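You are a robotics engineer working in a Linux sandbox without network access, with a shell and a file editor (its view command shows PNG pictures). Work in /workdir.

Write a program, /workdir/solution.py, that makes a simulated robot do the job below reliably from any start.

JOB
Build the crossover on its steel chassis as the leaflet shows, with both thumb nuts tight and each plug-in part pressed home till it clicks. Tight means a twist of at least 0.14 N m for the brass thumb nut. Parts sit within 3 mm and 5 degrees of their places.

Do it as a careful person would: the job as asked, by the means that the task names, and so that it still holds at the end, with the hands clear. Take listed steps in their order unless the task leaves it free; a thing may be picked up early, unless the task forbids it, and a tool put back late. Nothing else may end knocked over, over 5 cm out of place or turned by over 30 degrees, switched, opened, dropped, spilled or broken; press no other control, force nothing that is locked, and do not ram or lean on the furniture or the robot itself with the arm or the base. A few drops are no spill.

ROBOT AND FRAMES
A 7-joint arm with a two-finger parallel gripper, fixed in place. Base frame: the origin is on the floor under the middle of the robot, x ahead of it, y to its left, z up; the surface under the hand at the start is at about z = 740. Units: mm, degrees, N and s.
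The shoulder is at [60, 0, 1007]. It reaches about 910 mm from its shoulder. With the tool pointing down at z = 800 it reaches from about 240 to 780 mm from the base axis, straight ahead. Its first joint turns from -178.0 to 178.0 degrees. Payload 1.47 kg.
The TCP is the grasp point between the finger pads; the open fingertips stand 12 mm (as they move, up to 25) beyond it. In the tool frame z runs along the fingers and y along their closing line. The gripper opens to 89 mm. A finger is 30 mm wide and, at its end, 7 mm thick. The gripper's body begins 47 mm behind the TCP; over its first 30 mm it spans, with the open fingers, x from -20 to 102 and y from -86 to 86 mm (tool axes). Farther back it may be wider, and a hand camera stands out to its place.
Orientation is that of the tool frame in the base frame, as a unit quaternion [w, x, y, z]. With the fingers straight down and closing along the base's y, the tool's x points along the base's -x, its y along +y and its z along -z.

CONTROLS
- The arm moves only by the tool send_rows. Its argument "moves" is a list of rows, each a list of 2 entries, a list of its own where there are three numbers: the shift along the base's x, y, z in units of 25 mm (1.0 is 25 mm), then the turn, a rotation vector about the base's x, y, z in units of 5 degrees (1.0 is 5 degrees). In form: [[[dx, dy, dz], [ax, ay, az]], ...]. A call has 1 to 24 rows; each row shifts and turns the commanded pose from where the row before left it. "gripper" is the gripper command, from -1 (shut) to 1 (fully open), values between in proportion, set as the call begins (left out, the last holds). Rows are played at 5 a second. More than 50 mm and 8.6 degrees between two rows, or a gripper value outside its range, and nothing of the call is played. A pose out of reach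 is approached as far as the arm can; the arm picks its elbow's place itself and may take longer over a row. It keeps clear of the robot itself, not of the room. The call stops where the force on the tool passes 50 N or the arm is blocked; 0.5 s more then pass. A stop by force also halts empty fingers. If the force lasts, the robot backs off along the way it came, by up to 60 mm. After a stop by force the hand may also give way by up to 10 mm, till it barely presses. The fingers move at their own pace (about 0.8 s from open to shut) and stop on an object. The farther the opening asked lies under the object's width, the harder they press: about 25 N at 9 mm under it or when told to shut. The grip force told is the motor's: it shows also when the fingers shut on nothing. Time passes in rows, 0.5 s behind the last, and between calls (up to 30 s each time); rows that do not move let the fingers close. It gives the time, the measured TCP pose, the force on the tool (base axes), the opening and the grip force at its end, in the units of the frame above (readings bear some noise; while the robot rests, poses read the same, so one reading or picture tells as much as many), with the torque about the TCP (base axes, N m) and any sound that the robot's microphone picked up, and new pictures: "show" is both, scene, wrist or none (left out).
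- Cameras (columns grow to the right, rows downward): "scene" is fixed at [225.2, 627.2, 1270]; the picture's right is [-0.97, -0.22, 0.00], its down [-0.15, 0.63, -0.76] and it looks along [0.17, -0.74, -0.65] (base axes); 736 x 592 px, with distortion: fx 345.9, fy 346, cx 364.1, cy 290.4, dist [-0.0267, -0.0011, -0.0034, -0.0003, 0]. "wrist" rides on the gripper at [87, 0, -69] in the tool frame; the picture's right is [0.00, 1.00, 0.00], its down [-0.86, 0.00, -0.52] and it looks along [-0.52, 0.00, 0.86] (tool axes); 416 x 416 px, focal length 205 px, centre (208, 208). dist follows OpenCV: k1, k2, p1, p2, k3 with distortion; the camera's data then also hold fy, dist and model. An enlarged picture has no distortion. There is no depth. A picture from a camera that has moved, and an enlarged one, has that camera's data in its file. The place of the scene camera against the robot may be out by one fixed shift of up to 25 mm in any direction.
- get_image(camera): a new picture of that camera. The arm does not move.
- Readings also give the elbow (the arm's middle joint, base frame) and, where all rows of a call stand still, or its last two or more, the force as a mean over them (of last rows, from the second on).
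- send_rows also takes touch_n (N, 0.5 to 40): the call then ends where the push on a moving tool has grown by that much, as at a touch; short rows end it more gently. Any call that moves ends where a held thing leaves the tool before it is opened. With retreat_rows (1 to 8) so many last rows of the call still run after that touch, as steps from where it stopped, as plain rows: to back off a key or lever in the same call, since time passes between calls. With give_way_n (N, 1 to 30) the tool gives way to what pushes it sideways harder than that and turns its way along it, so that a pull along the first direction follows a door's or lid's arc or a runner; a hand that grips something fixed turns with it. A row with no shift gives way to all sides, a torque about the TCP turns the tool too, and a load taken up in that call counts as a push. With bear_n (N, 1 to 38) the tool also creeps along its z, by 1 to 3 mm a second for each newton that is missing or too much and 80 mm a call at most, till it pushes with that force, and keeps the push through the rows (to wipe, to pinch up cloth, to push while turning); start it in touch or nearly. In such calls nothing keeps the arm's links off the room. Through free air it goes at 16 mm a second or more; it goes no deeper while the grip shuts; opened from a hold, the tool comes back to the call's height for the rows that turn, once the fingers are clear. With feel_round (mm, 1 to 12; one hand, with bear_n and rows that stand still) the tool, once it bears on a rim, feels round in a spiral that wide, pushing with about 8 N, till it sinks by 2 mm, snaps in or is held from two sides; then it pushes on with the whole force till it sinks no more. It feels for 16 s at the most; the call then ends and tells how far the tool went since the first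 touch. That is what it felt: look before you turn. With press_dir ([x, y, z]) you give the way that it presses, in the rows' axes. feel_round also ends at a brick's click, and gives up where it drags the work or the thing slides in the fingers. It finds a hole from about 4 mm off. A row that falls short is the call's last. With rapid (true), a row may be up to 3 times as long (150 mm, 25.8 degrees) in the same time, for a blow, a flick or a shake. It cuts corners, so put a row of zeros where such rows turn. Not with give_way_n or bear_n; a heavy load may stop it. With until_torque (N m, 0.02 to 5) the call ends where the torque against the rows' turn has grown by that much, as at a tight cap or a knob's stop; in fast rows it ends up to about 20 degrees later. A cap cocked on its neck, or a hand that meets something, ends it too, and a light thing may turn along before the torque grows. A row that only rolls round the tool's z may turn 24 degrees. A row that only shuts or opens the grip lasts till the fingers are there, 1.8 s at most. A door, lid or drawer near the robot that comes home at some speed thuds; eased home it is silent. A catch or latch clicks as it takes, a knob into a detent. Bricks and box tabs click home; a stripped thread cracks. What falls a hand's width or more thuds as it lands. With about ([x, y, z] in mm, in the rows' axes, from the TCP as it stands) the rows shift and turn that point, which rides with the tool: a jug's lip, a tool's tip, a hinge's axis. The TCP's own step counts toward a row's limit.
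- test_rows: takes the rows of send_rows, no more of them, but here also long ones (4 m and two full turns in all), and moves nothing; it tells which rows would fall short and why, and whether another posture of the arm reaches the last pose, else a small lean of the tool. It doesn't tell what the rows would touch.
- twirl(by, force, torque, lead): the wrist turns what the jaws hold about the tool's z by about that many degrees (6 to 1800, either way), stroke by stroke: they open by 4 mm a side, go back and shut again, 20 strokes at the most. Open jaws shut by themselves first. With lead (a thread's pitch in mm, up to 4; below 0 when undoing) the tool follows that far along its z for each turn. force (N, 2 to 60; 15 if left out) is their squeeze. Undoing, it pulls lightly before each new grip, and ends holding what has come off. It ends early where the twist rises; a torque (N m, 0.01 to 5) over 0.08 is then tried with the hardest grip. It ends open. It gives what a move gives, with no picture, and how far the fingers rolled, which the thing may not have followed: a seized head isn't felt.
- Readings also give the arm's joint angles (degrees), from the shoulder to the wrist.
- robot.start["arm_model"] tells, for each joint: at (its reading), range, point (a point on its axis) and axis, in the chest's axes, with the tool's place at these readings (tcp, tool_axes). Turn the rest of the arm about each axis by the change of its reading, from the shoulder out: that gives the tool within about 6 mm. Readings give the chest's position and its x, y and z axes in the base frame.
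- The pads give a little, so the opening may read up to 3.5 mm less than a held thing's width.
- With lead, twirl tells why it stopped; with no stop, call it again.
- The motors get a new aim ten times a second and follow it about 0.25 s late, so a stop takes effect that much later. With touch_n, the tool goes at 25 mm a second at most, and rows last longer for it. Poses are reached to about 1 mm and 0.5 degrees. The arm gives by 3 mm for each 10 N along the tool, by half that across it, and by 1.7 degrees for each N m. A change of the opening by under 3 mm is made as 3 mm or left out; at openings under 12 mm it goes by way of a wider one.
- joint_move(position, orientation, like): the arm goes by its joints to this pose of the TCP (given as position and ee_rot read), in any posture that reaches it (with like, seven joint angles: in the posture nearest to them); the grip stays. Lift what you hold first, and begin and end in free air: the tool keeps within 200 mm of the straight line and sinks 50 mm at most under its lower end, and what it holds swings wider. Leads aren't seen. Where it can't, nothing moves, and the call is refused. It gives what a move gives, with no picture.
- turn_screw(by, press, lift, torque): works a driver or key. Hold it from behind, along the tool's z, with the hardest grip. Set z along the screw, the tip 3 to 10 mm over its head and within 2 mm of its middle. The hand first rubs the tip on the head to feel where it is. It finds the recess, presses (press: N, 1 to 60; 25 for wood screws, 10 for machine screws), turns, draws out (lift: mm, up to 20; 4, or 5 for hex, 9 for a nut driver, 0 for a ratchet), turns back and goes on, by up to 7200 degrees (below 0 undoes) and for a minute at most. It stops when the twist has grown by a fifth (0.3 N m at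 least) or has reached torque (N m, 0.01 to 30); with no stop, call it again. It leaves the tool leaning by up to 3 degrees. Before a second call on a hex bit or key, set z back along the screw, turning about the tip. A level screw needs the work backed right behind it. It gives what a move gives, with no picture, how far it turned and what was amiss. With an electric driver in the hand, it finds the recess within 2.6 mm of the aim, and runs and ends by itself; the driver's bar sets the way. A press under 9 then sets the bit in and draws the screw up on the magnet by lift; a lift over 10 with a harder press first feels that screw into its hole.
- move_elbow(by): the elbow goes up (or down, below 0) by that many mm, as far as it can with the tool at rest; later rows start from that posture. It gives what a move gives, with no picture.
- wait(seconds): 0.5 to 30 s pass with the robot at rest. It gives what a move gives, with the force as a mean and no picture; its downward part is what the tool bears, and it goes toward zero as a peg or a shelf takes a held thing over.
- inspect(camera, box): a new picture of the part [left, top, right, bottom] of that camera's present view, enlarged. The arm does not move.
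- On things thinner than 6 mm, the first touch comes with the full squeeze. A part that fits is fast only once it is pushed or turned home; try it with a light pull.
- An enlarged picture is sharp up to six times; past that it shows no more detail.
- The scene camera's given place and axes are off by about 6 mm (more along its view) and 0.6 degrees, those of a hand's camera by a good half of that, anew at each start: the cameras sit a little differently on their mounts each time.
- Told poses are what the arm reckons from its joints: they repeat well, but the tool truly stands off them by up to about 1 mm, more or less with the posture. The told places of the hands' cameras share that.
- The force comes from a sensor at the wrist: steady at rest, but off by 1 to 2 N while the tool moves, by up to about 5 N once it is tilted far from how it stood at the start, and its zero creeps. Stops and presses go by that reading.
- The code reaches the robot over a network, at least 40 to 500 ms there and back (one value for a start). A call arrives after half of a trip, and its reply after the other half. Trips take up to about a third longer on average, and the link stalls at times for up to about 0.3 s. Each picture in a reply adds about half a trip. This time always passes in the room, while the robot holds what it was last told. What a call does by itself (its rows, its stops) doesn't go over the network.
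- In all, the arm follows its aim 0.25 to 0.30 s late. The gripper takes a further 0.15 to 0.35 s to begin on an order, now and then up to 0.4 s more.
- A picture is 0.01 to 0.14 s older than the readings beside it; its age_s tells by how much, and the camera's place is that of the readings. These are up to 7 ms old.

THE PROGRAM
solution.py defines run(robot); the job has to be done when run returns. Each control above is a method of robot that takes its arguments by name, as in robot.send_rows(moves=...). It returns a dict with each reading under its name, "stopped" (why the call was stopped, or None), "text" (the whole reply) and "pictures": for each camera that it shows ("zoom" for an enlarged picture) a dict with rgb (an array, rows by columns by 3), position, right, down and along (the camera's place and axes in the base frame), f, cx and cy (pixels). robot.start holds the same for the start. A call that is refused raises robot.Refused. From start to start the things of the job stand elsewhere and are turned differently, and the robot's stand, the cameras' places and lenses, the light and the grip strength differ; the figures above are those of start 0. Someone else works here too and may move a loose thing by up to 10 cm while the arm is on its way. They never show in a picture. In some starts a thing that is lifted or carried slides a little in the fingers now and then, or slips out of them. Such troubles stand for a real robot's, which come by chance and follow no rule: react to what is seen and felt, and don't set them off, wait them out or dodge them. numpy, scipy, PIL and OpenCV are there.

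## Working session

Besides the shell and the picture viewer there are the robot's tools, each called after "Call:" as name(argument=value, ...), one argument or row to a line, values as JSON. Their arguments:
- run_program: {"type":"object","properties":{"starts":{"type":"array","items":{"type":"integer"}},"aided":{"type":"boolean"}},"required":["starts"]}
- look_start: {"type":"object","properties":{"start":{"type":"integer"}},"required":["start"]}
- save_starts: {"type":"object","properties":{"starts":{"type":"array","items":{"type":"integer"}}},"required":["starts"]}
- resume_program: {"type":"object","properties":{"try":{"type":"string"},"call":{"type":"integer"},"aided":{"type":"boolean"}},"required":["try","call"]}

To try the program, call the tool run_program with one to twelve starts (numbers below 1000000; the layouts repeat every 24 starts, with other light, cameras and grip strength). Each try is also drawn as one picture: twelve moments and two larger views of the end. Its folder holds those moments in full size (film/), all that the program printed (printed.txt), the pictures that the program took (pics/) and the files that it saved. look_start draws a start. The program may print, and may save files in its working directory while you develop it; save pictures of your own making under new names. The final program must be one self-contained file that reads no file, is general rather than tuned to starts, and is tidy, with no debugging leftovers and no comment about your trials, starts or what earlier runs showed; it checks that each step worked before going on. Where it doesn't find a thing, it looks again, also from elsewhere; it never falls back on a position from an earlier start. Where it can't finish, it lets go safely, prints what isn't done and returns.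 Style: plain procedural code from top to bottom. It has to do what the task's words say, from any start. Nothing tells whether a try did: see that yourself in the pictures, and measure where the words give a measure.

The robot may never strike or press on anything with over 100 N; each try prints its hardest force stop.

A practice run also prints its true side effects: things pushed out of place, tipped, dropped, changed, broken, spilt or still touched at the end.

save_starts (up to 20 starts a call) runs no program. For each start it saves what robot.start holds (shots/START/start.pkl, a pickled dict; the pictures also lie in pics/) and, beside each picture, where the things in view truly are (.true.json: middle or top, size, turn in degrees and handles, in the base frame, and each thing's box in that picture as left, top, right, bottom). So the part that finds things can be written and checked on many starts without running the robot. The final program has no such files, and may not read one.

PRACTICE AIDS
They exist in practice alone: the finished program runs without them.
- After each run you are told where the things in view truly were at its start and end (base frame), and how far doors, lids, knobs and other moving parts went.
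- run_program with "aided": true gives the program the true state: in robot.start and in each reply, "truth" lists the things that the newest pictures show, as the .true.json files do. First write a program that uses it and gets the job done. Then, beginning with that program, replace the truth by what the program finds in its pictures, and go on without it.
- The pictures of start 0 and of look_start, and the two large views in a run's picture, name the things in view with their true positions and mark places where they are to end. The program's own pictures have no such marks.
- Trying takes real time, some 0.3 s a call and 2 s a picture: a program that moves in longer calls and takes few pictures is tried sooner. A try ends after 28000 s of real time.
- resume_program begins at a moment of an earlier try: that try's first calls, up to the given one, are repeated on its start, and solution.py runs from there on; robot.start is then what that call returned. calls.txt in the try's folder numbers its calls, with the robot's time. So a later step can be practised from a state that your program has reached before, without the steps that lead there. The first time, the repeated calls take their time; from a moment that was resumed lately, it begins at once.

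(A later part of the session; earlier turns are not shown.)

```bash
cd /workdir; cat src/g_plan.py src/i_job.py
```

```text
# ---------------------------------------------------------------- choosing grips and places

TILTS = (-33, -25, -17, -9, 0, 10, 20, 30, 45, 62)      # of the hand; above 0 the camera goes up
APPROACH = pose((0, 0, -45))


def closings(part):
    """The directions in which the fingers may close on a part, with its width and the points that the pads meet."""
    S, half, is_round = part.shape.solids[part.shape.grip]
    up = part.T[2, :3]
    ways = [turn(Z, heading(np.cross(Z, up)) + a) @ X for a in range(0, 360, 15)] if is_round else [X, -X, Y, -Y]
    for way in (w for w in ways + [Z, -Z] if abs(w @ up) < 0.45):
        span = (half - 0.5) * (1 - np.abs(way) if not is_round else (0.6, 0.6, 0) if way[2] else Z)
        points = np.array(list(itertools.product(*(np.linspace(-s, s, 9 if s else 1) for s in span))))
        yield way, extent(2 * half, is_round, way), points


def extent(size, is_round, way):
    return size[2 * (abs(way[2]) > 0.9)] if is_round else np.abs(way) @ size


def outcomes(part, held, lean):
    """How a part that sits turned as held in the hand can be set down; at the tilt lean it would stand
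    as it does. Gives for each way the handlings still to come, the tilt, and how far the part has to topple."""
    shape = part.shape
    for face in wrap(lean + np.array([0, 90, -90] if part.kind != 'board' else [0])):
        up, tilt = turn(Y, -face) @ -Z @ held, np.clip(face, TILTS[0], TILTS[-1])
        tipping = np.degrees(np.arctan2(extent(shape.size, shape.is_round, np.cross(up, held[1])), extent(shape.size, shape.is_round, up)))
        if abs(face - tilt) < 0.6 * tipping:
            yield 2 - round(up[2]) + 0.3 * (tipping < 26), tilt, abs(face - tilt)


def ways_to_take(part, spare):
    """All the grips on a part, each with a cost by its bite and by the work that it leaves.
    A grip that takes the part straight to its seat keeps the fingertips spare mm above the part's underside.
    At the edge of the arm's reach the fingers may come in askew, and turn the part as they close."""
    shape, plans = part.shape, []
    S = shape.solids[shape.grip][0]
    middle, floor = apply(part.T, S[:3, 3]), underside(placed(part.T, shape.solids))
    aside, deep = (a.ravel() for a in np.meshgrid(np.arange(-16, 17, 4), np.arange(-20, 21, 1.0)))
    outwards, skews = turn(Z, bearing(middle)) @ X, (0, 7, 13, 19) if radius(middle) > 690 else (0,)
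    for (way, width, points), skew in itertools.product(closings(part), skews):
        radial = part.T[:3, :3] @ way @ outwards
        if skew and (abs(radial) < 0.5 or (shape.is_round and not way[2] and abs(part.T[2, 2]) < 0.7)):
            continue
        turned = turn(np.cross(part.T[:3, :3] @ way, Z), skew * np.sign(radial)) @ part.T[:3, :3]
        y = turned @ way
        z = unit(y[2] * y - Z)
        up = turned[:, 2] if not way[2] else -z if shape.is_round else max([*turned.T, *-turned.T], key=lambda axis: axis[2])
        square = np.degrees(np.arctan2(-up @ np.cross(y, z), -up @ z))
        level = angle(turned[:, 2], Z) < 7 and not skew and (shape.is_round or abs(way[1]) > 0.9)
        for tilt in [square] * bool(level) + list(TILTS):
            R = np.c_[np.cross(y, z), y, z] @ turn(Y, tilt)
            q = points @ turned.T @ R
            depths = np.minimum(deep[:, None] - q[:, 2], 15 - np.abs(aside[:, None] - q[:, 0]))
            bite, covered = depths.max(1), depths > 0.5
            lever = np.linalg.norm(covered @ q, axis=1) / np.maximum(covered.sum(1), 1)
            over = middle[2] + R[2, 0] * aside + R[2, 2] * deep - 15 * abs(R[2, 0]) - (width / 2 + 12) * abs(R[2, 1]) - floor
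            cost = 10 / np.clip(bite, 1, 9) + 2 * (1 - covered.mean(1)) + 0.08 * lever + 0.025 * abs(tilt) + 0.6 * skew
            for steps, lean, topple in [(0, 0, 0)] if tilt is square else outcomes(part, R.T @ turned, tilt - square):
                down = tool_pose((0, 0, 0), 0, lean)[:3, :3]
                under = underside(placed(pose(R=down @ R.T @ turned) @ inverse(S), shape.solids))
                left = down[2, 0] * aside + down[2, 2] * deep - 15 * abs(down[2, 0]) - under
                total = cost + 12 * steps + 0.12 * topple + np.abs(aside) * (0.03 if steps else 0.5) + np.maximum(2.5 - left, 0)
                good = (bite >= 2.5) & (over > 1.2) & (left > (1.2 if steps else spare)) & (deep - q[:, 2].min() < 33)
                for i in np.flatnonzero(good & ((aside == 0) | (steps > 0) | (part.kind != 'nut'))):
                    T = pose(middle + R @ (aside[i], 0, deep[i] - fingertip(width)), R)
                    plans.append(SimpleNamespace(cost=total[i], T=T, width=width, play=0.4 * skew, direct=not steps, lean=lean))
    return sorted(plans, key=lambda plan: plan.cost)


def nearby(point, reach, *left_out):
    return [solid for solid in solids_but(*left_out) if distance([solid], point[None])[0] < reach]


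def reachable(T):
    return all(posture(at) is not None for at in (T, raised(T)))


def failures_at(T):
    return sum(np.allclose(T, other, atol=12) and angle(T[:3, 0], other[:3, 0]) < 25 for other in world.failed_poses)


def choose_grip(part, seat):
    """The best way to take a part: straight to its seat if that can be done, else to a better place. None if there is no way."""
    solids, best, usable = nearby(part.T[:3, 3], 170), None, {}
    for plan in ways_to_take(part, seat.spare if seat else 99):
        if best and plan.cost > best.cost:
            break
        key = (plan.direct, *plan.T[:3, :3].round(2).ravel())
        if key not in usable:
            usable[key] = reachable(plan.T) and (not plan.direct or at_seat(part, inverse(plan.T) @ part.T, plan.width, seat) is not None)
        for gap in (10, 6) if usable[key] else ():
            opening = plan.width + plan.play + gap
            room = clearance(plan.T @ pose(Z * (fingertip(plan.width) - fingertip(opening))), opening, solids)
            if room > 0.8 and clearance(plan.T @ APPROACH, opening, solids) > 2:
                cost = plan.cost + 2 * max(2.5 - room, 0) + (gap < 10) + intrusion(plan.T, opening) + 5 * failures_at(plan.T)
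                cost += 0.01 * abs(roll_of(plan.T))
                if (not best or cost < best.cost) and reachable(plan.T) and reachable(plan.T @ APPROACH):
                    best = SimpleNamespace(**{**vars(plan), 'cost': cost, 'opening': opening})
                if room > 2.5:
                    break
    return best


def at_seat(part, hold, width, seat):
    """How to turn a part on its seat so that the hand has room there, or None."""
    spins = (0,) if part.kind == 'board' else range(0, 360, 15 if part.shape.is_round else 180)
    solids, choices = nearby(apply(seat.plate.T, seat.place), 170, part), []
    for spin in spins:
        T = seat.plate.T @ pose(seat.place, turn(Z, spin)) @ inverse(hold)
        room = clearance(T, width + 8, solids)
        if room > 0.5:
            outside = np.linalg.norm((T @ CAMERA - seat.plate.T)[:2, 3]) * (part.kind != 'nut')
            choices.append((2 * max(4 - room, 0) + 0.02 * abs(roll_of(T)) + 0.02 * outside, spin, T))
    return next((spin for _, spin, T in sorted(choices, key=lambda choice: choice[0]) if reachable(T)), None)


def shadow(T, shape):
    """Points all over the patch of bench that a thing covers."""
    hull = cv2.convexHull(np.float32(apply(T, shape.edges[:, 0])[:, :2]), clockwise=False)[:, 0]
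    hull = cv2.approxPolyDP(hull, 1.0, True)[:, 0]
    rim = np.concatenate([np.linspace(a, b, 2 + int(np.linalg.norm(b - a) / 10)) for a, b in zip(hull, np.roll(hull, 1, 0))])
    grid = itertools.product(*map(np.arange, hull.min(0) + 5, hull.max(0), (12, 12)))
    return np.array([*rim, *(point for point in grid if cv2.pointPolygonTest(hull, tuple(map(float, point)), False) > 0)])


def free_place(lean):
    """A pose of the hand, tilted by lean, that sets the held part down on bare bench with room all round.
    A part on its side wants its top away from the robot and clear of clutter, as the hand will come from there.
    The board keeps off the place that it came from; it may lap a little over a mat or the bench's near edge."""
    part, choices, beyond = arm.held, [], world.clutter > 0
    if part is world.board:
        taken = beyond & np.roll(beyond, -15, 0) | footprints([t for t in world.things if t.kind not in MATS], 0)
    else:
        taken = beyond | footprints([t for t in world.things + world.kept_free if t is not part], 0)
    room, off_mats = room_round(taken), room_round(footprints([t for t in world.things if t.kind in MATS], 0))
    places = cell_points(world.table)[::6, ::6][np.minimum(room, off_mats)[::6, ::6] > 15]
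    places = places[(radius(places) > 310) & (radius(places) < 660)]
    bearings = np.array([bearing(place) for place in places])
    for yaw in range(0, 360, 15):
        T = tool_pose((0, 0, 0), yaw, lean)
        T = shifted(T, -(T @ arm.hold)[:3, 3] * (1, 1, 0) - Z * underside(placed(T @ arm.hold, part.shape.solids)))
        covered, top = places[:, None, :2] + shadow(T @ arm.hold, part.shape), (T @ arm.hold)[:3, 2]
        free, lap = on_map(room, covered).min(1), np.maximum(5 - on_map(off_mats, covered).min(1), 0)
        cost = (200 / np.maximum(free + 5, 1) - 5 * np.minimum(free, 0) + 0.25 * lap + 0.01 * np.abs(radius(places) - 480)
                + 0.003 * np.linalg.norm(places - arm.T[:3, 3], axis=1) + 0.005 * np.abs(wrap(yaw - bearings)))
        if abs(top[2]) < 0.5:
            cost += 0.05 * np.maximum(np.abs(wrap(heading(top) - bearings)) - 70, 0)
            cost += 0.1 * np.maximum(on_map(world.clutter, places[:, None] + 130 * top)[:, 0] + 40, 0)
        for other in world.failed_poses:
            cost += 3 * (angle(T[:3, 0], other[:3, 0]) < 25) + 3 * (np.linalg.norm(places - other[:3, 3], axis=1) < 70)
        choices += [(cost[i], shifted(T, places[i])) for i in np.argsort(cost)[:150]]
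    best = (np.inf, None)
    for cost, T in sorted(choices, key=lambda choice: choice[0]):
        if cost > best[0]:
            break
        cost += 0.2 * intrusion(T, arm.width)
        if cost < best[0] and reachable(T) and clearance(T, arm.width + 14, nearby(T[:3, 3], 320, part)) > 0.3:
            best = (cost, T)
    if best[1] is None:
        raise Setback(f'there is no room to set the {part.kind} down')
    return best[1]

# ---------------------------------------------------------------- the job

def seats():
    """The steps of the leaflet. A seat has its place on a plate, the height at which its part first
    meets it, and the height that the fingertips must leave free at the part's foot."""
    def seat(kind, plate, place, entry, spare, fix):
        return SimpleNamespace(kind=kind, plate=plate, place=np.array(place, float), entry=entry, spare=spare, fix=fix)

    deck, steps = SPACER + BOARD, []
    steps += [seat('spacer', world.chassis, (x, y, SPACER / 2), PIN, 2, slip_on) for x, y in PINS]
    steps.append(seat('board', world.chassis, (0, 0, deck), STUDS['large coil'][2] - SPACER, 8, slip_on))
    for kind, (x, y, top) in STUDS.items():
        steps.append(seat(kind, world.chassis, (x, y, deck + MODELS[kind].size[2] / 2), top - deck, 6, slip_on))
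    for kind, (x, y, top) in STUDS.items():
        foot = deck + MODELS[kind].size[2]
        steps.append(seat('nut', world.chassis, (x, y, foot + MODELS['nut'].size[2] / 2), top - foot, 3.5, screw_on))
    steps += [seat(kind, world.board, (x, y, MODELS[kind].size[2] / 2), SOCKET, SOCKET + 3.5, plug_in) for kind, (x, y) in SOCKETS.items()]
    return steps


def set_aside(part):
    """Moves a loose thing to a free place; under the board more parts may come to light."""
    measure(part)
    was, plan = part.T[:3, 3], choose_grip(part, None)
    if not plan:
        raise Setback(f'the {part.kind} cannot be gripped where it lies')
    pick(part, plan)
    put_down()
    if part is world.board:
        world.uncovered = True
        world.things = [t for t in world.things if t.kind != 'spacer' or t.fitted or t.tries < 2]
        if missing():
            look_round(was, 190)


def draw_chassis_near():
    """Brings the chassis to where the hand can work on all of it from straight above."""
    sight(world.chassis)
    for _ in range(16):
        world.kept_free = []
        if not shortfall(world.chassis.T):
            return
        at, pull, then, at_last = plan_drag()
        world.kept_free = [thing('chassis', then), thing('chassis', at_last)]
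        for part in in_the_way(then):
            if np.linalg.norm((part.T - then)[:2, 3]) < np.linalg.norm((part.T - world.chassis.T)[:2, 3]) and choose_grip(part, None):
                set_aside(part)
        drag(at, pull, then)
    raise Setback('the chassis does not come nearer')


def clear_off(kind):
    """Takes off the chassis a board that did not go home, and whatever else has come to lie there but this kind of part."""
    if not world.board.fitted and perched(world.board):
        set_aside(world.board)
    for stray in [t for t in loose(*NEEDED) if t.kind != kind and perched(t)]:
        stray.tries += 1
        forget(stray) if stray.tries > 2 else set_aside(stray)


def find_loose(seat):
    """A part for a seat. If none is known that can be had, it is looked for under the board and all over the bench."""
    if seat.kind == 'spacer' and not world.uncovered and all(t.tries > 1 for t in loose('spacer')):
        set_aside(world.board)
    if not loose(seat.kind):
        look_everywhere()
    if not loose(seat.kind):
        world.uncovered = world.searches % 3 > 0
        raise Setback(f'no {seat.kind} is to be seen')
    part = max(loose(seat.kind), key=lambda t: t.score - 0.15 * t.tries + perched(t))
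    part.tries += 1
    if part.kind in NEEDED and part.tries > 4:
        lose(part)
        raise Setback(f'that may not be the {part.kind}')
    return part


def make_room(part):
    """Moves away the nearest loose thing beside a part that cannot be gripped."""
    gaps = [(distance(placed(t.T, t.shape.solids), part.T[None, :3, 3])[0], t) for t in loose('board', *NEEDED) if t is not part]
    for gap, other in sorted(gaps, key=lambda pair: pair[0]):
        if gap < 80 and choose_grip(other, None):
            return set_aside(other)
    raise Setback(f'the {part.kind} cannot be gripped where it lies')


def mount(seat):
    """Fetches a part, sets it upright on the bench if it has to be, and fixes it on its seat."""
    if not world.board.fitted and shortfall(world.chassis.T) > 15:
        draw_chassis_near()
    clear_off(seat.kind)
    part = find_loose(seat)
    for _ in range(5):
        if part is world.board:
            sight(world.chassis)
        measure(part)
        plan = choose_grip(part, seat)
        if not plan:
            make_room(part)
            continue
        note('plan', part.kind, part.T[:3, 2], plan.cost, plan.direct, plan.lean, roll_of(plan.T), angle(plan.T[:3, 2], -Z))
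        pick(part, plan)
        if plan.direct:
            seat.fix(seat)
            part.fitted, world.searches, world.failed_poses = True, 0, []
            return
        put_down()
    raise Setback(f'the {part.kind} cannot be set upright')


def recover():
    """After a setback: frees the hand, and looks for what has been moved or dropped."""
    if arm.held:
        grip(0)
        if arm.width > arm.gripped - 4:
            put_down()
            sight(base())
        else:
            part, arm.held = arm.held, None
            part.T = shifted(arm.T @ arm.hold, Z * (world.table + 10 - (arm.T @ arm.hold)[2, 3]))
            if part is not world.board:
                lose(part)
    while world.lost:
        look_round(world.lost.pop(), 260)


def persist(step, *arguments):
    """Does a step, trying again after each setback. Tells whether it was done."""
    for _ in range(10):
        try:
            recover()
            step(*arguments)
            return True
        except Setback as setback:
            note('SETBACK', setback)
            print(f'Setback: {setback}.')
    return False


def get_ready():
    first = station(*STATIONS[2])
    swing_to(first, posture(first))
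    calibrate_camera()
    survey()
    note('found', [(t.kind, t.score) for t in world.things], missing())


def stand_clear():
    """Lifts the hand away; a part for which no place was found is first lowered until it rests on something."""
    if not persist(rise, OPEN) and arm.held:
        follow([shifted(arm.aim, Z * (world.table - underside(placed(arm.aim @ arm.hold, arm.held.shape.solids))))], pace=5, touch_n=3)
        follow([arm.aim], width=arm.gripped + 14)
    follow([shifted(raised(arm.aim), 80 * Z)], pace=20)


def run(robot):
    wake(robot)
    undone = ['everything']
    if persist(get_ready) and persist(draw_chassis_near):
        steps = seats()
        while steps and persist(mount, steps[0]):
            steps.pop(0)
        undone = [seat.kind for seat in steps]
    stand_clear()
    print('Not done: ' + ', '.join(undone) if undone else 'The crossover is built.')
```

```bash
cd /workdir; cat src/h_act.py; cat dev/log.py dev/inject.py; grep -v "^ok" /tmp/stress1.txt /tmp/stress2.txt | grep -v "016_start2[78]" | cut -c1-200; wc -l /tmp/stress*.txt
```

```text
# ---------------------------------------------------------------- handling

WIDE = (48, 0, 368, 320)      # the part of the wrist camera's picture that shows the work round the fingers


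def still(rows):
    return [[[0, 0, 0], [0, 0, 0]]] * rows


def settle(goal):
    """Goes to a nearby pose as exactly as the motors allow."""
    move(goal, goal, pace=12)
    for _ in range(3):
        if np.linalg.norm((arm.T - goal)[:2, 3]) > 0.35:
            move(goal)


def squared(part, hold):
    """A part's pose in the hand once the pads have centred it and laid its sides against them."""
    S = part.shape.solids[part.shape.grip][0]
    middle = apply(hold, S[:3, 3]) * (1, 0, 1)
    return pose(middle, swing(hold[:3, :3] @ squarest(part.shape, hold[1, :3]), Y) @ hold[:3, :3]) @ inverse(S)


def pick(part, plan):
    """Takes a part as planned, after a last look from just above it."""
    world.failed_poses.append(plan.T)
    travel(plan.T @ APPROACH, plan.opening)
    view = snap_at(part.T[:3, 3], 20 + 0.45 * part.shape.size.max())
    T, support = fit(part.shape, part.T, [view], (3, 2, 1.5, 1, 0.7, 0.7), (3, 3, 0.05, 0.05, 0.05, 3), solids_but(part))
    note('hover', part.kind, support, (T - part.T)[:3, 3], shown=[(view, part.shape, T)])
    if support < 0.25:
        raise Setback(f'the {part.kind} is no longer there')
    goal, part.T = T @ inverse(part.T) @ plan.T, T
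    stopped = follow([goal @ pose(-40 * Z), goal], pace=4, touch_n=4)
    if np.linalg.norm((arm.T - goal)[:3, 3]) > 2.5:
        move(arm.aim @ APPROACH, pace=12)
        raise Setback(f'the fingers met something at the {part.kind}: {stopped}')
    at = arm.T
    grip(0)
    note('grip', part.kind, arm.width - plan.width, (at - goal)[:3, 3])
    if not -4 < arm.width - plan.width < 2 + plan.play:
        grip(plan.opening)
        move(arm.aim @ APPROACH, pace=12)
        raise Setback(f'the fingers did not close on the {part.kind} as they should')
    arm.held, arm.hold, arm.gripped, arm.lean = part, squared(part, inverse(at) @ part.T), arm.width, plan.lean
    world.failed_poses.pop()
    move(shifted(arm.aim, 15 * Z), pace=8)


def let_go(gap):
    arm.held.T, arm.held = arm.T @ arm.hold, None
    grip(min(arm.gripped + gap, OPEN))
    rise()


def put_down():
    """Sets the held part on the bare bench, where it settles on the face that is nearest to down.
    If that leaves it as it was, the pose counts as one that has failed."""
    part, was, goal = arm.held, arm.held.T, free_place(arm.lean)
    world.failed_poses.append(goal)
    travel(shifted(goal, 10 * Z))
    follow([shifted(goal, 0.3 * Z)], pace=2.5, touch_n=3)
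    check_held()
    note('put', part.kind, (arm.T @ arm.hold)[:3, 3], height_over(goal))
    let_go(14)
    face = squarest(part.shape, part.T[2, :3])
    part.T = part.T @ pose(R=swing(face, part.T[2, :3]))
    part.T = shifted(part.T, Z * (world.table - underside(placed(part.T, part.shape.solids))))
    part.sure = face[2] > 0.9 and part.kind in SOCKETS
    if np.linalg.norm((part.T - was)[:2, 3]) > 30 or angle(part.T[:3, 2], was[:3, 2]) > 20:
        world.failed_poses.pop()


def check_held():
    if arm.width < arm.gripped - 4:
        raise Setback(f'the {arm.held.kind} has slipped out')


def snap_held():
    return snap(WIDE) if arm.held is world.board else snap_at((arm.T @ arm.hold)[:3, 3] - 12 * Z, 42)


def measure_hold(views):
    """Finds how the held part sits between the pads now; it may have slid or swung, but that needs clear signs."""
    part, own, fits = arm.held, [SimpleNamespace(**{**vars(view), 'T': CAMERA @ arm.mount}) for view in views], []
    for x, z, by in itertools.product((0, 3, -3), (0, 3, 6, -3), (0, 7, -7)):
        guess = nudged(arm.hold, np.array([x, 0, z, 0, np.radians(by), 0]))
        T, support = fit(part.shape, guess, own, (2, 1.5, 1, 0.7, 0.5, 0.5), (1, 0.2, 1, 0.1, 2, 0.1), finger_solids(arm.width))
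        step = difference(arm.hold, T)
        slide = np.linalg.norm(step[:3]) + 25 * np.linalg.norm(step[3:])
        fits.append((support - min(0.04 * slide, 0.08 + 0.01 * slide), support, T))
    _, support, hold = max(fits, key=lambda f: f[0])
    note('hold', part.kind, support, (hold - arm.hold)[:3, 3], np.degrees(rotvec(hold[:3, :3] @ arm.hold[:3, :3].T)), shown=[(own[-1], part.shape, hold)])
    if support < 0.3 or angle(hold[:3, 2], arm.hold[:3, 2]) > 4:
        raise Setback(f'the {part.kind} sits askew in the fingers')
    arm.hold = hold


def line_up(seat):
    """Brings the held part just over its seat by what the camera shows of both. Gives the hand's pose when it is home."""
    part, plate = arm.held, base()
    spin = at_seat(part, arm.hold, arm.width, seat)
    if spin is None:
        raise Setback(f'there is no room at the seat of the {part.kind}')
    home = pose(seat.place, turn(Z, spin))
    travel(shifted(seat.plate.T @ home @ inverse(arm.hold), Z * (seat.entry + 26)))
    views = [snap_held()]
    move(shifted(arm.aim, -12 * Z), pace=5, touch_n=8)
    check_held()
    views.append(snap_held())
    measure_hold(views)
    part.T = arm.T @ arm.hold
    if part is not world.board:
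        views[0] = snap(WIDE)
        T, support = polish(plate.shape, plate.T, views, (4, 4, 0.3, 0.05, 0.05, 2), solids_but(plate))
        note('plate', plate.kind, support, (T @ inverse(plate.T) @ seat.plate.T @ home - seat.plate.T @ home)[:3, 3], shown=[(v, plate.shape, T) for v in views])
        if support < 0.3:
            raise Setback(f'the {plate.kind} is not where it was')
        place_plate(plate, T)
    goal = seat.plate.T @ home @ inverse(arm.hold)
    settle(shifted(goal, Z * (seat.entry + 3)))
    return goal


def height_over(goal):
    return (arm.T - goal)[2, 3]


def lower(goal, beyond=0.0):
    """Goes straight down until the held part touches, or a little beyond its home."""
    follow([shifted(arm.aim, -Z * (height_over(goal) + beyond))], pace=2, touch_n=3)
    note('down', height_over(goal), (arm.T - goal)[:2, 3], arm.force)
    check_held()


def feel_in(force):
    """Presses down, feeling round for the way in. Tells whether something snapped."""
    control('send_rows', moves=still(6), bear_n=force, feel_round=3, press_dir=[0, 0, -1])
    snapped = 'snap' in arm.text.partition('heard')[2].split('\n')[0] or 'click' in arm.text
    if arm.force[2] > 4:
        move(shifted(arm.aim, Z * 0.3 * (arm.force[2] - 2)))
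    return snapped


def sits_home(part, higher=0):
    """Whether the pictures show a part where it has been put, or straight over that and no higher than given."""
    point, size = part.T[:3, 3], part.shape.size.max()
    for afresh in (False, True):
        views = look_twice(point, compass(60), 20 + size / 2, 110 + size / 2) if afresh else [snap_at(point, 20 + size / 2)]
        slack = (1, 1, 2, 2, 2, 2) if afresh else (0.3, 0.3, 2, 0.5, 0.5, 1)
        fits = [fit(part.shape, shifted(part.T, Z * up), views, (3, 2, 1.5, 1, 0.7, 0.7), slack, solids_but(part)) for up in (0, 4, 8)]
        T, support = max(fits, key=lambda f: f[1])
        note('home', part.kind, support, (T - part.T)[:3, 3], angle(T[:3, 2], Z), shown=[(v, part.shape, T) for v in views])
        off = (T - part.T)[:3, 3] - Z * np.clip((T - part.T)[2, 3], 0, higher)
        if support > 0.3 and np.linalg.norm(off) < 2.5 and angle(T[:3, 2], Z) < 4:
            return True
    return False


def lies_flat(board):
    """Whether the board lies level on its spacers; if so, it tells from now on where the chassis is."""
    home = board.T
    sight(board)
    seen = board.T
    if abs((seen - home)[2, 3]) < 2.5 and np.linalg.norm((seen - home)[:2, 3]) < 9 and angle(seen[:3, 2], Z) < 1.2:
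        board.T, board.fitted = home, True
        place_plate(board, seen)
    return board.fitted


def slip_on(seat):
    """Lowers a spacer, a coil or the board over its pin or studs."""
    part, goal = arm.held, line_up(seat)
    for _ in range(4):
        lower(goal, 1.5)
        if height_over(goal) < 3:
            let_go(8)
            part.T = goal @ arm.hold
            rise(OPEN)
            if lies_flat(part) if part is world.board else sits_home(part):
                return
            raise Setback(f'the {part.kind} does not lie flat on its seat')
        feel_in(8)
        note('felt', height_over(goal), (arm.T - goal)[:2, 3], arm.force)
    raise Setback(f'the {part.kind} does not go on')


def plug_in(seat):
    """Presses a part into its socket until it clicks."""
    part = arm.held
    for force in (26, 30, 34):
        goal = line_up(seat)
        lower(goal)
        snapped = 'snap' in arm.text or feel_in(force)
        note('pressed', snapped, height_over(goal), (arm.T - goal)[:2, 3], arm.force)
        if snapped:
            let_go(8)
            part.T = goal @ arm.hold
            rise(OPEN)
            sits_home(part)
            return
    raise Setback(f'the {part.kind} does not click home')


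def over_nut(nut, height):
    """The hand upright round a nut that stands height over its home, with the fingertips level with its head's lower edge."""
    return pose(nut.T[:3, 3] + Z * (fingertip(nut.shape.size[0]) - 3.3 + height), swing(arm.T[:3, 2], -Z) @ arm.T[:3, :3])


def unscrew(nut):
    for _ in range(4):
        control('twirl', by=-1080, lead=-PITCH)
        if arm.width < arm.gripped + 3:
            arm.held, arm.hold = nut, inverse(over_nut(nut, 0)) @ nut.T
            return


def screw_on(seat):
    """Runs a nut down its stud until the torque has twice in a row reached its mark; one that binds early is taken off again."""
    nut, goal = arm.held, line_up(seat)
    lower(goal)
    if height_over(goal) > THREAD + 0.6:
        feel_in(4)
        note('felt', height_over(goal), (arm.T - goal)[:2, 3], arm.force)
    nut.T, arm.held, height, tight = goal @ arm.hold, None, THREAD, 0
    for by in [300] + [720] * 9:
        reply = control('twirl', by=by, lead=PITCH, torque=TIGHT)
        height = max(height - PITCH * reply['fingers rolled'] / 360, 0)
        tight = tight + 1 if 'torque asked' in (reply['stopped'] or '') else 0
        note('twirl', height, (arm.T - over_nut(nut, height))[:3, 3], arm.force, reply['fingers rolled'])
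        if arm.width < arm.gripped - 4:
            rise(OPEN)
            if not sits_home(nut, THREAD + 1):
                break
            travel(pose(over_nut(nut, height)[:3, 3], goal[:3, :3]), arm.gripped + 10)
        elif tight < 2:
            move(over_nut(nut, height), pace=8)
        else:
            rise(OPEN)
            if sits_home(nut) or height < 1:
                return
            travel(pose(over_nut(nut, height)[:3, 3], goal[:3, :3]), arm.gripped + 10)
            unscrew(nut)
            raise Setback('the nut binds on its stud')
    lose(nut)
    raise Setback('the nut does not run down its stud')


def shortfall(T):
    """How far the chassis at T stands too far off for the hand to work on it from straight above."""
    return max(radius(apply(T, [(x, y, 0) for x, y in PINS])).max() - 700, 0)


def pulls(T):
    """The ways to pull the chassis at T by a stud's collar, each with its outcome; the other stud follows a little."""
    studs = apply(T, [(x, y, 0) for x, y, _ in STUDS.values()])
    for (near, far), by, length in itertools.product((studs, studs[::-1]), range(-60, 61, 20), (14, 28, 42)):
        pull = turn(Z, bearing(T[:3, 3]) + by) @ -X * length
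        yield near, pull, pose(near + pull, swing(far - near, far - near - 0.8 * pull)) @ pose(-near) @ T


def in_the_way(T):
    """The loose parts that the chassis would touch at T."""
    parts = loose(*NEEDED)
    gaps = distance([(T, world.chassis.shape.size / 2 + 50 * Z, False)], np.array([t.T[:3, 3] for t in parts]).reshape(-1, 3))
    return [t for t, gap in zip(parts, gaps) if gap < 8 + t.shape.size.max() / 2]


def plan_drag():
    """The first of a row of pulls that brings the chassis near enough and keeps it clear of other things;
    also where the chassis will end. Loose parts count for less, as they can be set aside."""
    room = room_round((world.clutter > 0) | footprints([t for t in world.things if t.kind in (*MATS, 'board')], 0))
    rim = frame_edge(0, 0, 0, *world.chassis.shape.size[:2], gap=5)[:, 0]

    def effort(T):
        return 10 + 0.15 * max(14 - on_map(room, apply(T, rim)).min(), 0) ** 2 + 15 * len(in_the_way(T))

    routes = []
    for stud, pull, T in pulls(world.chassis.T):
        grips = (tool_pose(stud + Z * (fingertip(18) + 4), heading(-pull), tilt) for tilt in (0, 10, 20, 30))
        at = next((G for G in grips if reachable(G) and clearance(G, 34, solids_but(world.chassis)) > 1), None)
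        if at is not None:
            routes.append((effort(T), T, (at, pull, T)))
    if not routes:
        raise Setback('the chassis is out of reach')
    for depth in range(7):
        routes = sorted(routes, key=lambda route: route[0] + (1 + depth) * shortfall(route[1]) + 0.2 * radius(route[1][:3, 3]))[:12]
        if depth == 6 or not shortfall(routes[0][1]):
            return *routes[0][2], routes[0][1]
        routes = [(cost + effort(then), then, first) for cost, T, first in routes for _, _, then in pulls(T)]


def drag(at, pull, T):
    travel(at, 34)
    grip(0)
    follow([shifted(arm.aim, pull)], pace=5, touch_n=25)
    note('drag', pull, arm.width, arm.force, (arm.T - at)[:3, 3])
    grip(34)
    place_plate(world.chassis, T)
    sight(world.chassis)

# ---- dev logging
import pickle, time, traceback
TRACE=open('trace.txt','w'); NOW=[0.0,0,0]; VIEWS=[]
def fmt(a):
    if isinstance(a,np.ndarray): return '['+' '.join(fmt(x) for x in a)+']'
    if isinstance(a,(float,np.floating)): return ('%.2f' if abs(a)<3 else '%.1f')%a
    if isinstance(a,(list,tuple)): return '('+' '.join(fmt(x) for x in a)+')'
    return str(a)
def note(*a,shown=()):
    if a[0]=="SETBACK": NOW[0]+=1
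    names=[]
    for view,shape,T in shown:
        im=cv2.resize(np.uint8(view.rgb),None,fx=1.5,fy=1.5,interpolation=cv2.INTER_CUBIC)
        for p in outline(shape,T,view)[1]: cv2.circle(im,tuple(int(round(x)) for x in ((p+0.5)*1.5-0.5)*16),14,(255,0,255),-1,cv2.LINE_AA,4)
        NOW[2]+=1; names.append(NOW[2]); cv2.imwrite(f'n{NOW[2]}.jpg',im[...,::-1],[1,80])
    TRACE.write(f'* {NOW[1]} '+' '.join(fmt(x) for x in a)+(f' pic{names}' if names else '')+'\n'); TRACE.flush()
STD=('time','position','ee_rot','contact_force','wrist_torque','grip_width','grasp_force','joint angles','elbow','chest','joints allow')
class Spy:
    def __init__(s,r): s.r=r; s.start=r.start; s.Refused=r.Refused; s.truth={}
    def __getattr__(s,name):
        def call(**k):
            r=getattr(s.r,name)(**k); NOW[1]+=1
            if name=='inspect':
                VIEWS.append(dict(n=NOW[1],pic={**r['pictures']['zoom'],'rgb':cv2.imencode('.jpg',r['pictures']['zoom']['rgb'],[1,95])[1]},T=arm.T,width=arm.width,held=arm.held and arm.held.kind,hold=arm.hold,truth=r.get('truth'),things=[(t.kind,t.T,t.fitted) for t in world.things]))
                return r
            extra=[l for l in r['text'].split('\n') if not l.startswith(STD)]
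            o={a:(len(b) if a=='moves' else round(b,2) if isinstance(b,float) else b) for a,b in k.items() if a not in('position','orientation','like')}
            TRACE.write(f"{NOW[1]} {r['time']} {name} {o} p{r['position']} f{r['contact_force']} m{r['wrist_torque']} w{r['grip_width']} j{[round(j) for j in r['joint angles']]} {extra or ''}\n"); TRACE.flush()
            return r
        return call
_run=run
def run(robot):
    try: _run(Spy(robot))
    except Exception: note('CRASH',traceback.format_exc()); print(traceback.format_exc()[-400:])
    note('cpu',time.process_time())
    pickle.dump(dict(views=VIEWS,mount=arm.mount,offset=arm.offset,wood=getattr(world,'wood',None),clutter=np.float16(world.clutter)),open('log.pkl','wb'))

import random
_line_up=line_up; DROPS={}; rnd=random.SystemRandom()
def line_up(seat):
    key=(seat.kind,tuple(seat.place))
    if key not in DROPS:
        DROPS[key]=rnd.random()<(0.5 if seat.kind=='board' else 0.3)
        spin=at_seat(arm.held,arm.hold,arm.width,seat)
        if DROPS[key] and spin is not None:
            goal=seat.plate.T@pose(seat.place,turn(Z,spin))@inverse(arm.hold)
            travel(raised(shifted(goal,(rnd.uniform(-70,10),rnd.uniform(-80,80),0))))
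            note('INJECT',seat.kind,(arm.T@arm.hold)[:3,3])
            follow([arm.aim],width=arm.gripped+8)
            raise Setback('practice drop of the '+seat.kind)
    return _line_up(seat)
/tmp/stress1.txt:NOGRIP 016_start33 453 nut [ 639. -178.  754.] [-0. -0. -1.] r606 clut-142 ['room', 'room', 'room', 'room', 'room', 'room']
/tmp/stress1.txt:NOGRIP 016_start38 108 spacer [811. 187. 746.] [ 0.  0. -1.] r774 clut-26 []
/tmp/stress1.txt:NOGRIP 017_start52 441 nut [374. 300. 746.] [ 0. -0. -1.] r434 clut-66 []
/tmp/stress1.txt:NOGRIP 017_start57 393 nut [ 504. -226.  746.] [-0.  0. -1.] r498 clut-94 ['room']
/tmp/stress1.txt:NOGRIP 016_start26 482 nut [437. 186. 746.] [-0. -0. -1.] r420 clut-127 []
/tmp/stress1.txt:NOGRIP 016_start29 469 nut [512.  46. 774.] [ 0. -0. -1.] r454 clut-198 []
/tmp/stress1.txt:NOGRIP 016_start39 457 nut [ 773. -196.  754.] [ 0. -0. -1.] r740 clut-79 []
/tmp/stress1.txt:NOGRIP 017_start67 468 nut [ 740. -260.  746.] [-0. -0. -1.] r728 clut-14 ['room']
/tmp/stress1.txt:NOGRIP 017_start36 365 nut [ 492. -303.  746.] [ 0.  0. -1.] r528 clut-71 ['room']
/tmp/stress1.txt:NOGRIP 016_start41 345 nut [404. 108. 746.] [-0.  0. -1.] r361 clut-97 []
/tmp/stress1.txt:NOGRIP 017_start54 470 nut [709. 407. 754.] [-0.  0. -1.] r766 clut-131 []
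/tmp/stress1.txt:NOGRIP 016_start25 288 spacer [646. 537. 753.] [-0.  0. -1.] r795 clut-70 []
/tmp/stress1.txt:NOGRIP 016_start33 104 spacer [687. 501. 753.] [-0.  0. -1.] r802 clut-57 ['room']
/tmp/stress1.txt:NOGRIP 016_start41 368 nut [764. 135. 746.] [ 0. -0. -1.] r717 clut-82 []
/tmp/stress1.txt:NOGRIP 016_start41 368 nut [402. 370. 746.] [-0. -0. -1.] r504 clut-93 []
/tmp/stress1.txt:NOGRIP 017_start48 384 nut [ 713. -229.  754.] [ 0. -0. -1.] r692 clut-92 ['room', 'room']
/tmp/stress1.txt:NOGRIP 017_start48 384 nut [444. 245. 746.] [-0.  0. -1.] r455 clut-130 []
/tmp/stress1.txt:NOGRIP 016_start25 457 nut [ 691. -204.  756.] [ 0. -0. -1.] r663 clut-69 ['room', 'room', 'room']
/tmp/stress1.txt:NOGRIP 017_start57 341 nut [ 688. -239.  754.] [-0. -0. -1.] r672 clut-85 ['room', 'room', 'room', 'room']
/tmp/stress1.txt:NOGRIP 017_start57 341 nut [ 575. -234.  754.] [ 0.  0. -1.] r566 clut-86 ['room', 'room', 'room', 'room']
/tmp/stress1.txt:NOGRIP 017_start52 408 nut [396. 323. 746.] [ 0. -0. -1.] r467 clut-88 []
/tmp/stress1.txt:NOGRIP 016_start39 510 nut [444. -90. 746.] [ 0. -0. -1.] r395 clut-109 []
/tmp/stress1.txt:NOGRIP 017_start64 352 nut [ 655. -358.  746.] [-0.  0. -1.] r695 clut-17 ['room', 'room']
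/tmp/stress1.txt:NOGRIP 017_start65 355 nut [398. 361. 746.] [ 0. -0. -1.] r495 clut-86 []
/tmp/stress1.txt:NOGRIP 017_start63 425 nut [ 646. -260.  746.] [ 0. -0. -1.] r641 clut-16 ['room']
/tmp/stress1.txt:NOGRIP 016_start25 288 spacer [663. 483. 753.] [-0. -0. -1.] r772 clut-119 []
/tmp/stress1.txt:NOGRIP 016_start41 400 nut [768. 206. 746.] [-0.  0. -1.] r738 clut-72 []
/tmp/stress1.txt:NOGRIP 016_start29 469 nut [543.  55. 774.] [-0. -0. -1.] r486 clut-228 []
/tmp/stress1.txt:NOGRIP 016_start25 457 nut [826. 264. 746.] [-0. -0. -1.] r810 clut-56 []
/tmp/stress1.txt:NOGRIP 017_start54 452 nut [ 827. -134.  746.] [-0. -0. -1.] r779 clut-84 []
/tmp/stress1.txt:NOGRIP 016_start26 482 nut [ 439. -355.  746.] [-0. -0. -1.] r519 clut-64 ['room']
/tmp/stress2.txt:NOGRIP 017_start27 307 nut [ 734. -144.  754.] [ 0.  0. -1.] r690 clut-73 []
/tmp/stress2.txt:NOGRIP 016_start39 510 nut [ 504. -116.  746.] [ 0. -0. -1.] r459 clut-151 ['room']
/tmp/stress2.txt:NOGRIP 017_start52 441 nut [452. 297. 746.] [ 0. -0. -1.] r492 clut-141 []
/tmp/stress2.txt:NOGRIP 017_start52 441 nut [522. -10. 746.] [ 0. -0. -1.] r462 clut-208 ['room']
/tmp/stress2.txt:NOGRIP 016_start29 451 nut [ 749. -258.  754.] [ 0.  0. -1.] r736 clut-65 ['room']
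/tmp/stress2.txt:NOGRIP 016_start26 153 spacer [631. 161. 746.] [-0. -0. -1.] r593 clut-186 ['room']
/tmp/stress2.txt:NOGRIP 016_start39 510 nut [786.  46. 746.] [ 0. -0. -1.] r727 clut-109 ['room']
/tmp/stress2.txt:NOGRIP 016_start25 475 nut [ 532. -181.  746.] [ 0.  0. -1.] r505 clut-87 ['room']
/tmp/stress2.txt:NOGRIP 016_start25 288 spacer [656. 487. 753.] [ 0.  0. -1.] r769 clut-116 []
/tmp/stress2.txt:NOGRIP 016_start41 400 nut [ 750. -146.  754.] [-0. -0. -1.] r705 clut-122 ['room', 'room', 'room']
/tmp/stress2.txt:NOGRIP 016_start25 288 spacer [620. 536. 753.] [ 0.  0. -1.] r775 clut-71 []
/tmp/stress2.txt:NOGRIP 016_start40 147 spacer [606. 336. 756.] [-0.66 -0.75  0.  ] r641 clut-176 ['room', 'room']
/tmp/stress2.txt:NOGRIP 016_start38 324 nut [756. 148. 746.] [ 0. -0. -1.] r711 clut-81 []
/tmp/stress2.txt:NOGRIP 017_start67 136 spacer [740. 199. 746.] [ 0. -0. -1.] r708 clut-143 []
/tmp/stress2.txt:NOGRIP 016_start41 90 spacer [628. 553. 753.] [-0.  0. -1.] r793 clut-55 ['room']
/tmp/stress2.txt:NOGRIP 016_start41 400 nut [535.  59. 746.] [ 0.  0. -1.] r479 clut-223 []
/tmp/stress2.txt:NOGRIP 017_start62 375 nut [ 735. -307.  746.] [ 0. -0. -1.] r742 clut-20 []
/tmp/stress2.txt:NOGRIP 017_start36 343 nut [ 704. -354.  746.] [ 0. -0. -1.] r735 clut-20 ['room']
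/tmp/stress2.txt:NOGRIP 017_start62 393 nut [504. 268. 746.] [ 0. -0. -1.] r518 clut-189 []
/tmp/stress2.txt:NOGRIP 017_start36 365 nut [ 418. -324.  746.] [-0.  0. -1.] r483 clut-52 []
/tmp/stress2.txt:NOGRIP 016_start41 420 nut [347. 270. 746.] [ 0.  0. -1.] r394 clut-41 []
/tmp/stress2.txt:NOGRIP 016_start38 403 nut [499. 210. 746.] [-0. -0. -1.] r487 clut-184 []
/tmp/stress2.txt:NOGRIP 017_start62 76 spacer [827.  59. 746.] [-0.  0. -1.] r770 clut-14 []
/tmp/stress2.txt:NOGRIP 017_start67 160 spacer [813. 301. 746.] [-0. -0. -1.] r811 clut-76 []
/tmp/stress2.txt:NOGRIP 016_start40 458 nut [ 655. -295.  756.] [-0. -0. -1.] r664 clut-75 ['room', 'room']
/tmp/stress2.txt:NOGRIP 016_start40 492 nut [814. 176. 746.] [-0.  0. -1.] r774 clut-14 []
/tmp/stress2.txt:NOGRIP 017_start56 594 nut [506. -31. 746.] [ 0.  0. -1.] r447 clut-166 ['room']
/tmp/stress2.txt:NOGRIP 016_start40 492 nut [ 766. -309.  756.] [ 0. -0. -1.] r771 clut-62 ['room']
/tmp/stress2.txt:NOGRIP 016_start40 458 nut [455. 142. 746.] [-0. -0. -1.] r420 clut-142 []
/tmp/stress2.txt:NOGRIP 017_start63 444 nut [541.   1. 746.] [-0.  0. -1.] r481 clut-203 []
/tmp/stress2.txt:NOGRIP 017_start63 444 nut [ 688. -185.  754.] [ 0. -0. -1.] r655 clut-86 ['room', 'room']
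/tmp/stress2.txt:NOGRIP 016_start29 504 nut [425. 284. 746.] [ 0.  0. -1.] r463 clut-116 []
/tmp/stress2.txt:NOGRIP 016_start32 533 nut [467. 300. 746.] [ 0.  0. -1.] r506 clut-133 []
/tmp/stress2.txt:NOGRIP 017_start56 572 nut [ 487. -117.  746.] [ 0. -0. -1.] r443 clut-148 []
/tmp/stress2.txt:NOGRIP 017_start63 478 nut [ 612. -246.  746.] [ 0.  0. -1.] r605 clut-28 ['room', 'room']
/tmp/stress2.txt:NOGRIP 017_start48 384 nut [461.  69. 746.] [-0. -0. -1.] r407 clut-147 []
/tmp/stress2.txt:NOGRIP 017_start62 320 nut [ 662. -236.  754.] [ 0. -0. -1.] r646 clut-88 ['room', 'room', 'room']
/tmp/stress2.txt:NOGRIP 017_start56 520 nut [525. 341. 746.] [ 0.  0. -1.] r577 clut-187 []
/tmp/stress2.txt:NOGRIP 017_start54 452 nut [789. 103. 746.] [-0. -0. -1.] r736 clut-53 []
/tmp/stress2.txt:NOGRIP 016_start26 482 nut [ 459. -270.  746.] [ 0. -0. -1.] r482 clut-145 []
/tmp/stress2.txt:NOGRIP 017_start64 162 spacer [804. 197. 746.] [ 0. -0. -1.] r769 clut-25 []
/tmp/stress2.txt:NOGRIP 017_start56 290 spacer [644. 519. 755.] [-0.  0. -1.] r781 clut-117 []
/tmp/stress2.txt:NOGRIP 017_start56 594 nut [ 520. -107.  746.] [ 0.  0. -1.] r472 clut-157 ['room', 'room']
/tmp/stress2.txt:NOGRIP 017_start36 343 nut [482. 144. 746.] [-0. -0. -1.] r446 clut-168 []
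/tmp/stress2.txt:NOGRIP 017_start64 352 nut [ 571. -286.  756.] [-0. -0. -1.] r586 clut-86 ['room', 'room']
/tmp/stress2.txt:NOGRIP 017_start57 72 spacer [685. 519. 754.] [-0. -0. -1.] r813 clut-35 ['room']
/tmp/stress2.txt:NOGRIP 017_start56 520 nut [ 608. -253.  746.] [ 0.  0. -1.] r604 clut-20 ['room']
  1256 /tmp/stress1.txt
  1384 /tmp/stress2.txt
  2640 total
```

```bash
cd /workdir; cat dev/stress.py; cat dev/lib.py; grep -h " nut " /tmp/stress1.txt /tmp/stress2.txt | awk '{print $1}' | sort | uniq -c; grep -h " nut " /tmp/stress1.txt /tmp/stress2.txt | grep "^ok" | grep -- "-1\.\]" | head -5; grep -h "^\* .* plan nut" runs/0*/trace.txt | awk '{print $7}' | sort | uniq -c | sort -rn | head
```

```text
exec(open('/workdir/dev/lib.py').read())
import random
rnd=np.random.default_rng(int(sys.argv[1])); names=[n.split('/')[-1] for n in glob.glob('/workdir/runs/01[67]_*')]; t0=time.time(); count=0
while time.time()-t0<float(sys.argv[2]):
    name=names[rnd.integers(len(names))]; R=Run(name); plans=[n for n in R.notes if n[2]=='plan' and n[3]!='board']
    for _ in range(4):
        n=int(plans[rnd.integers(len(plans))][1]); n=max(k for k in R.E if k<=n); R.state(n)
        S=seats(); seat=S[sum(t.fitted for t in world.things)-1]
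        if not loose(seat.kind) or seat.kind=='board': continue
        part=loose(seat.kind)[0]; shape=part.shape; home=part.T[:3,3]
        for _ in range(200):
            p=home+np.r_[rnd.uniform(-75,75,2),0] if rnd.random()<0.6 else world.chassis.T[:3,3]+np.r_[rnd.uniform(-200,200,2),0]
            face=[np.eye(3),turn(X,180),turn(X,90),turn(Y,90)][rnd.integers(4)]; T=pose(p,turn(Z,rnd.uniform(0,360))@face)
            fl=floors_near(p); T=shifted(T,Z*(max(fl)-underside(placed(T,shape.solids))))
            pts=apply(T,shape.edges[:,0])+Z*0.8
            if len(fl)==1 and on_map(world.clutter,pts[None]).max()<-3 and distance(solids_but(part),pts).min()>0 and radius(p)<820: break
        else: continue
        part.T=T; log=[]; T0=T; res='LOOP'
        for i in range(8):
            plan=choose_grip(part,seat)
            if not plan:
                gaps=sorted([(distance(placed(t.T,t.shape.solids),part.T[None,:3,3])[0],k,t) for k,t in enumerate(loose('board',*NEEDED)) if t is not part])
                o=next((t for g,k,t in gaps if g<80 and choose_grip(t,None)),None)
                if o is None: res='NOGRIP'; break
                if o is world.board: o.T=shifted(o.T,(0,0,-500))
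                else: forget(o)
                log.append('room'); continue
            log.append('%.0f'%plan.cost)
            if plan.direct: res='ok'; break
            arm.held,arm.hold,arm.T,arm.width=part,inverse(plan.T)@part.T,plan.T,plan.width; was=part.T
            try: G=free_place(plan.lean)
            except Setback: res='NOPLACE'; break
            part.T=G@arm.hold; arm.held=None
            f=squarest(shape,part.T[2,:3]); part.T=on_floor(shape,part.T@pose(R=swing(f,part.T[2,:3])))
            if part.kind not in (*SOCKETS,'nut') and part.T[2,2]<0: part.T=part.T@pose(R=turn(X,180))
            if np.linalg.norm((part.T-was)[:2,3])<30 and angle(part.T[:3,2],was[:3,2])<20: world.failed_poses.append(G)
        arm.held=None; count+=1
        print(res,name,n,part.kind,T0[:3,3].round(),T0[:3,2],'r%.0f'%radius(T0[:3,3]),'clut%.0f'%on_map(world.clutter,T0[None,None,:3,3])[0,0],log,flush=True)
        if res!='ok' or len(log)>4: pickle.dump((name,n,part.kind,T0),open(f'/tmp/case_{sys.argv[1]}_{count}.pkl','wb'))
import glob,pickle,sys,time
exec(''.join(open(f).read() for f in sorted(glob.glob('/workdir/src/[a-z]*.py'))))
np.set_printoptions(suppress=True,linewidth=200,precision=2)
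def note(*a,**k): pass
def save(f,im): cv2.imwrite(f,np.ascontiguousarray(np.uint8(np.clip(im,0,255))[...,::-1]))
def draw(view,items,k=1.5,others=()):
    im=cv2.resize(np.uint8(view.rgb),None,fx=k,fy=k,interpolation=cv2.INTER_CUBIC)
    for shape,T in items:
        for p in outline(shape,T,view,others)[1]: cv2.circle(im,tuple(int(round(x)) for x in ((p+0.5)*k-0.5)*16),14,(255,0,255),-1,cv2.LINE_AA,4)
    return im
def sheet(ims,cols,size=None):
    ims=[cv2.resize(np.uint8(i),(size,size),interpolation=cv2.INTER_AREA) if size else i for i in ims]
    while len(ims)%cols: ims.append(ims[0]*0)
    save('/tmp/m.png',np.vstack([np.hstack(ims[i:i+cols]) for i in range(0,len(ims),cols)]))
class Run:
    def __init__(s,name):
        s.L=pickle.load(open(f'/workdir/runs/{name}/log.pkl','rb')); s.E={e['n']:e for e in s.L['views']}; s.start=int(name.split('start')[1].split('_')[0])
        s.notes=[l.split() for l in open(f'/workdir/runs/{name}/trace.txt') if l.startswith('*')]
    def view(s,n):
        e=s.E[n]; v=as_view({**e['pic'],'rgb':cv2.imdecode(e['pic']['rgb'],1)},s.L['offset'],s.L['mount'])
        v.tool,v.width=v.told@inverse(CAMERA),e['width']; mask_hand(v); world.wood=s.L['wood']; set_tones(v); return v
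    def state(s,n):
        wake(SimpleNamespace(start=pickle.load(open(f'/workdir/shots/{s.start%20}/start.pkl','rb')))); e=s.E[n]
        world.things=[thing(k,T) for k,T,f in e['things']]
        for t,x in zip(world.things,e['things']): t.fitted=x[2]
        world.board,world.chassis=world.things[:2]; world.clutter=np.float32(s.L['clutter']); world.failed_poses=[]; world.wood=s.L['wood']
        arm.T=arm.aim=e['T']; arm.mount=s.L['mount']; arm.width=e['width']
    def thing(s,n,kind): return [T for k,T,f in s.E[n]['things'] if k==kind]
def bundle(build,p,cases,reaches=(1.5,1,1,.7,.7,.5,.5),prior=1.0):
    """cases: [T,views,slack,others]; refines the dict p."""
    keys=list(p); p0=np.array([p[k] for k in keys],float); x=p0.copy(); gone=[np.zeros(6) for _ in cases]
    for reach in reaches:
        shape=build(**dict(zip(keys,x))); pert=[build(**dict(zip(keys,x+1e-4*np.eye(len(x))[j]))) for j in range(len(x))]
        m=len(x); H=np.zeros((m+6*len(cases),)*2); g=np.zeros(len(H)); sup=[]
        for i,(T,views,slack,others) in enumerate(cases):
            a=m+6*i; st=0.5/np.r_[slack[:3],np.radians(slack[3:])]**2; H[a:a+6,a:a+6]+=np.diag(st); g[a:a+6]-=st*gone[i]
            for v in views:
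                P,W,s,w=edge_equations(shape,T,v,reach,others)
                if not len(P): continue
                J=np.zeros((len(P),len(H))); J[:,a:a+6]=np.c_[W,np.cross(P-T[:3,3],W)]
                for j,sh in enumerate(pert):
                    Q=outline(sh,T,v,others)[0]
                    if len(Q)==len(P): J[:,j]=((Q-P)*W).sum(1)/1e-4
                H+=(J.T*w)@J; g+=J.T@(w*s); sup.append(w.mean())
        H[:m,:m]+=np.eye(m)*0.5/prior**2; g[:m]-=0.5/prior**2*(x-p0)
        d=np.linalg.solve(H,g); x+=d[:m]
        for i,c in enumerate(cases): c[0]=nudged(c[0],d[m+6*i:m+6*i+6]); gone[i]+=d[m+6*i:m+6*i+6]
    sd=np.sqrt(np.diag(np.linalg.inv(H))[:m])*0.25
    print(' '.join(f'{k}={a:.2f}({b:.2f})' for k,a,b in zip(keys,x,sd)),'support %.2f'%np.mean(sup)); return dict(zip(keys,x))
     63 NOGRIP
    201 ok
     90 1.00]
      8 0.00]
      6 0.93]
      5 0.94]
      4 -0.00]
      3 0.75]
      2 0.95]
      2 0.77]
      2 0.73]
      1 313.8
```

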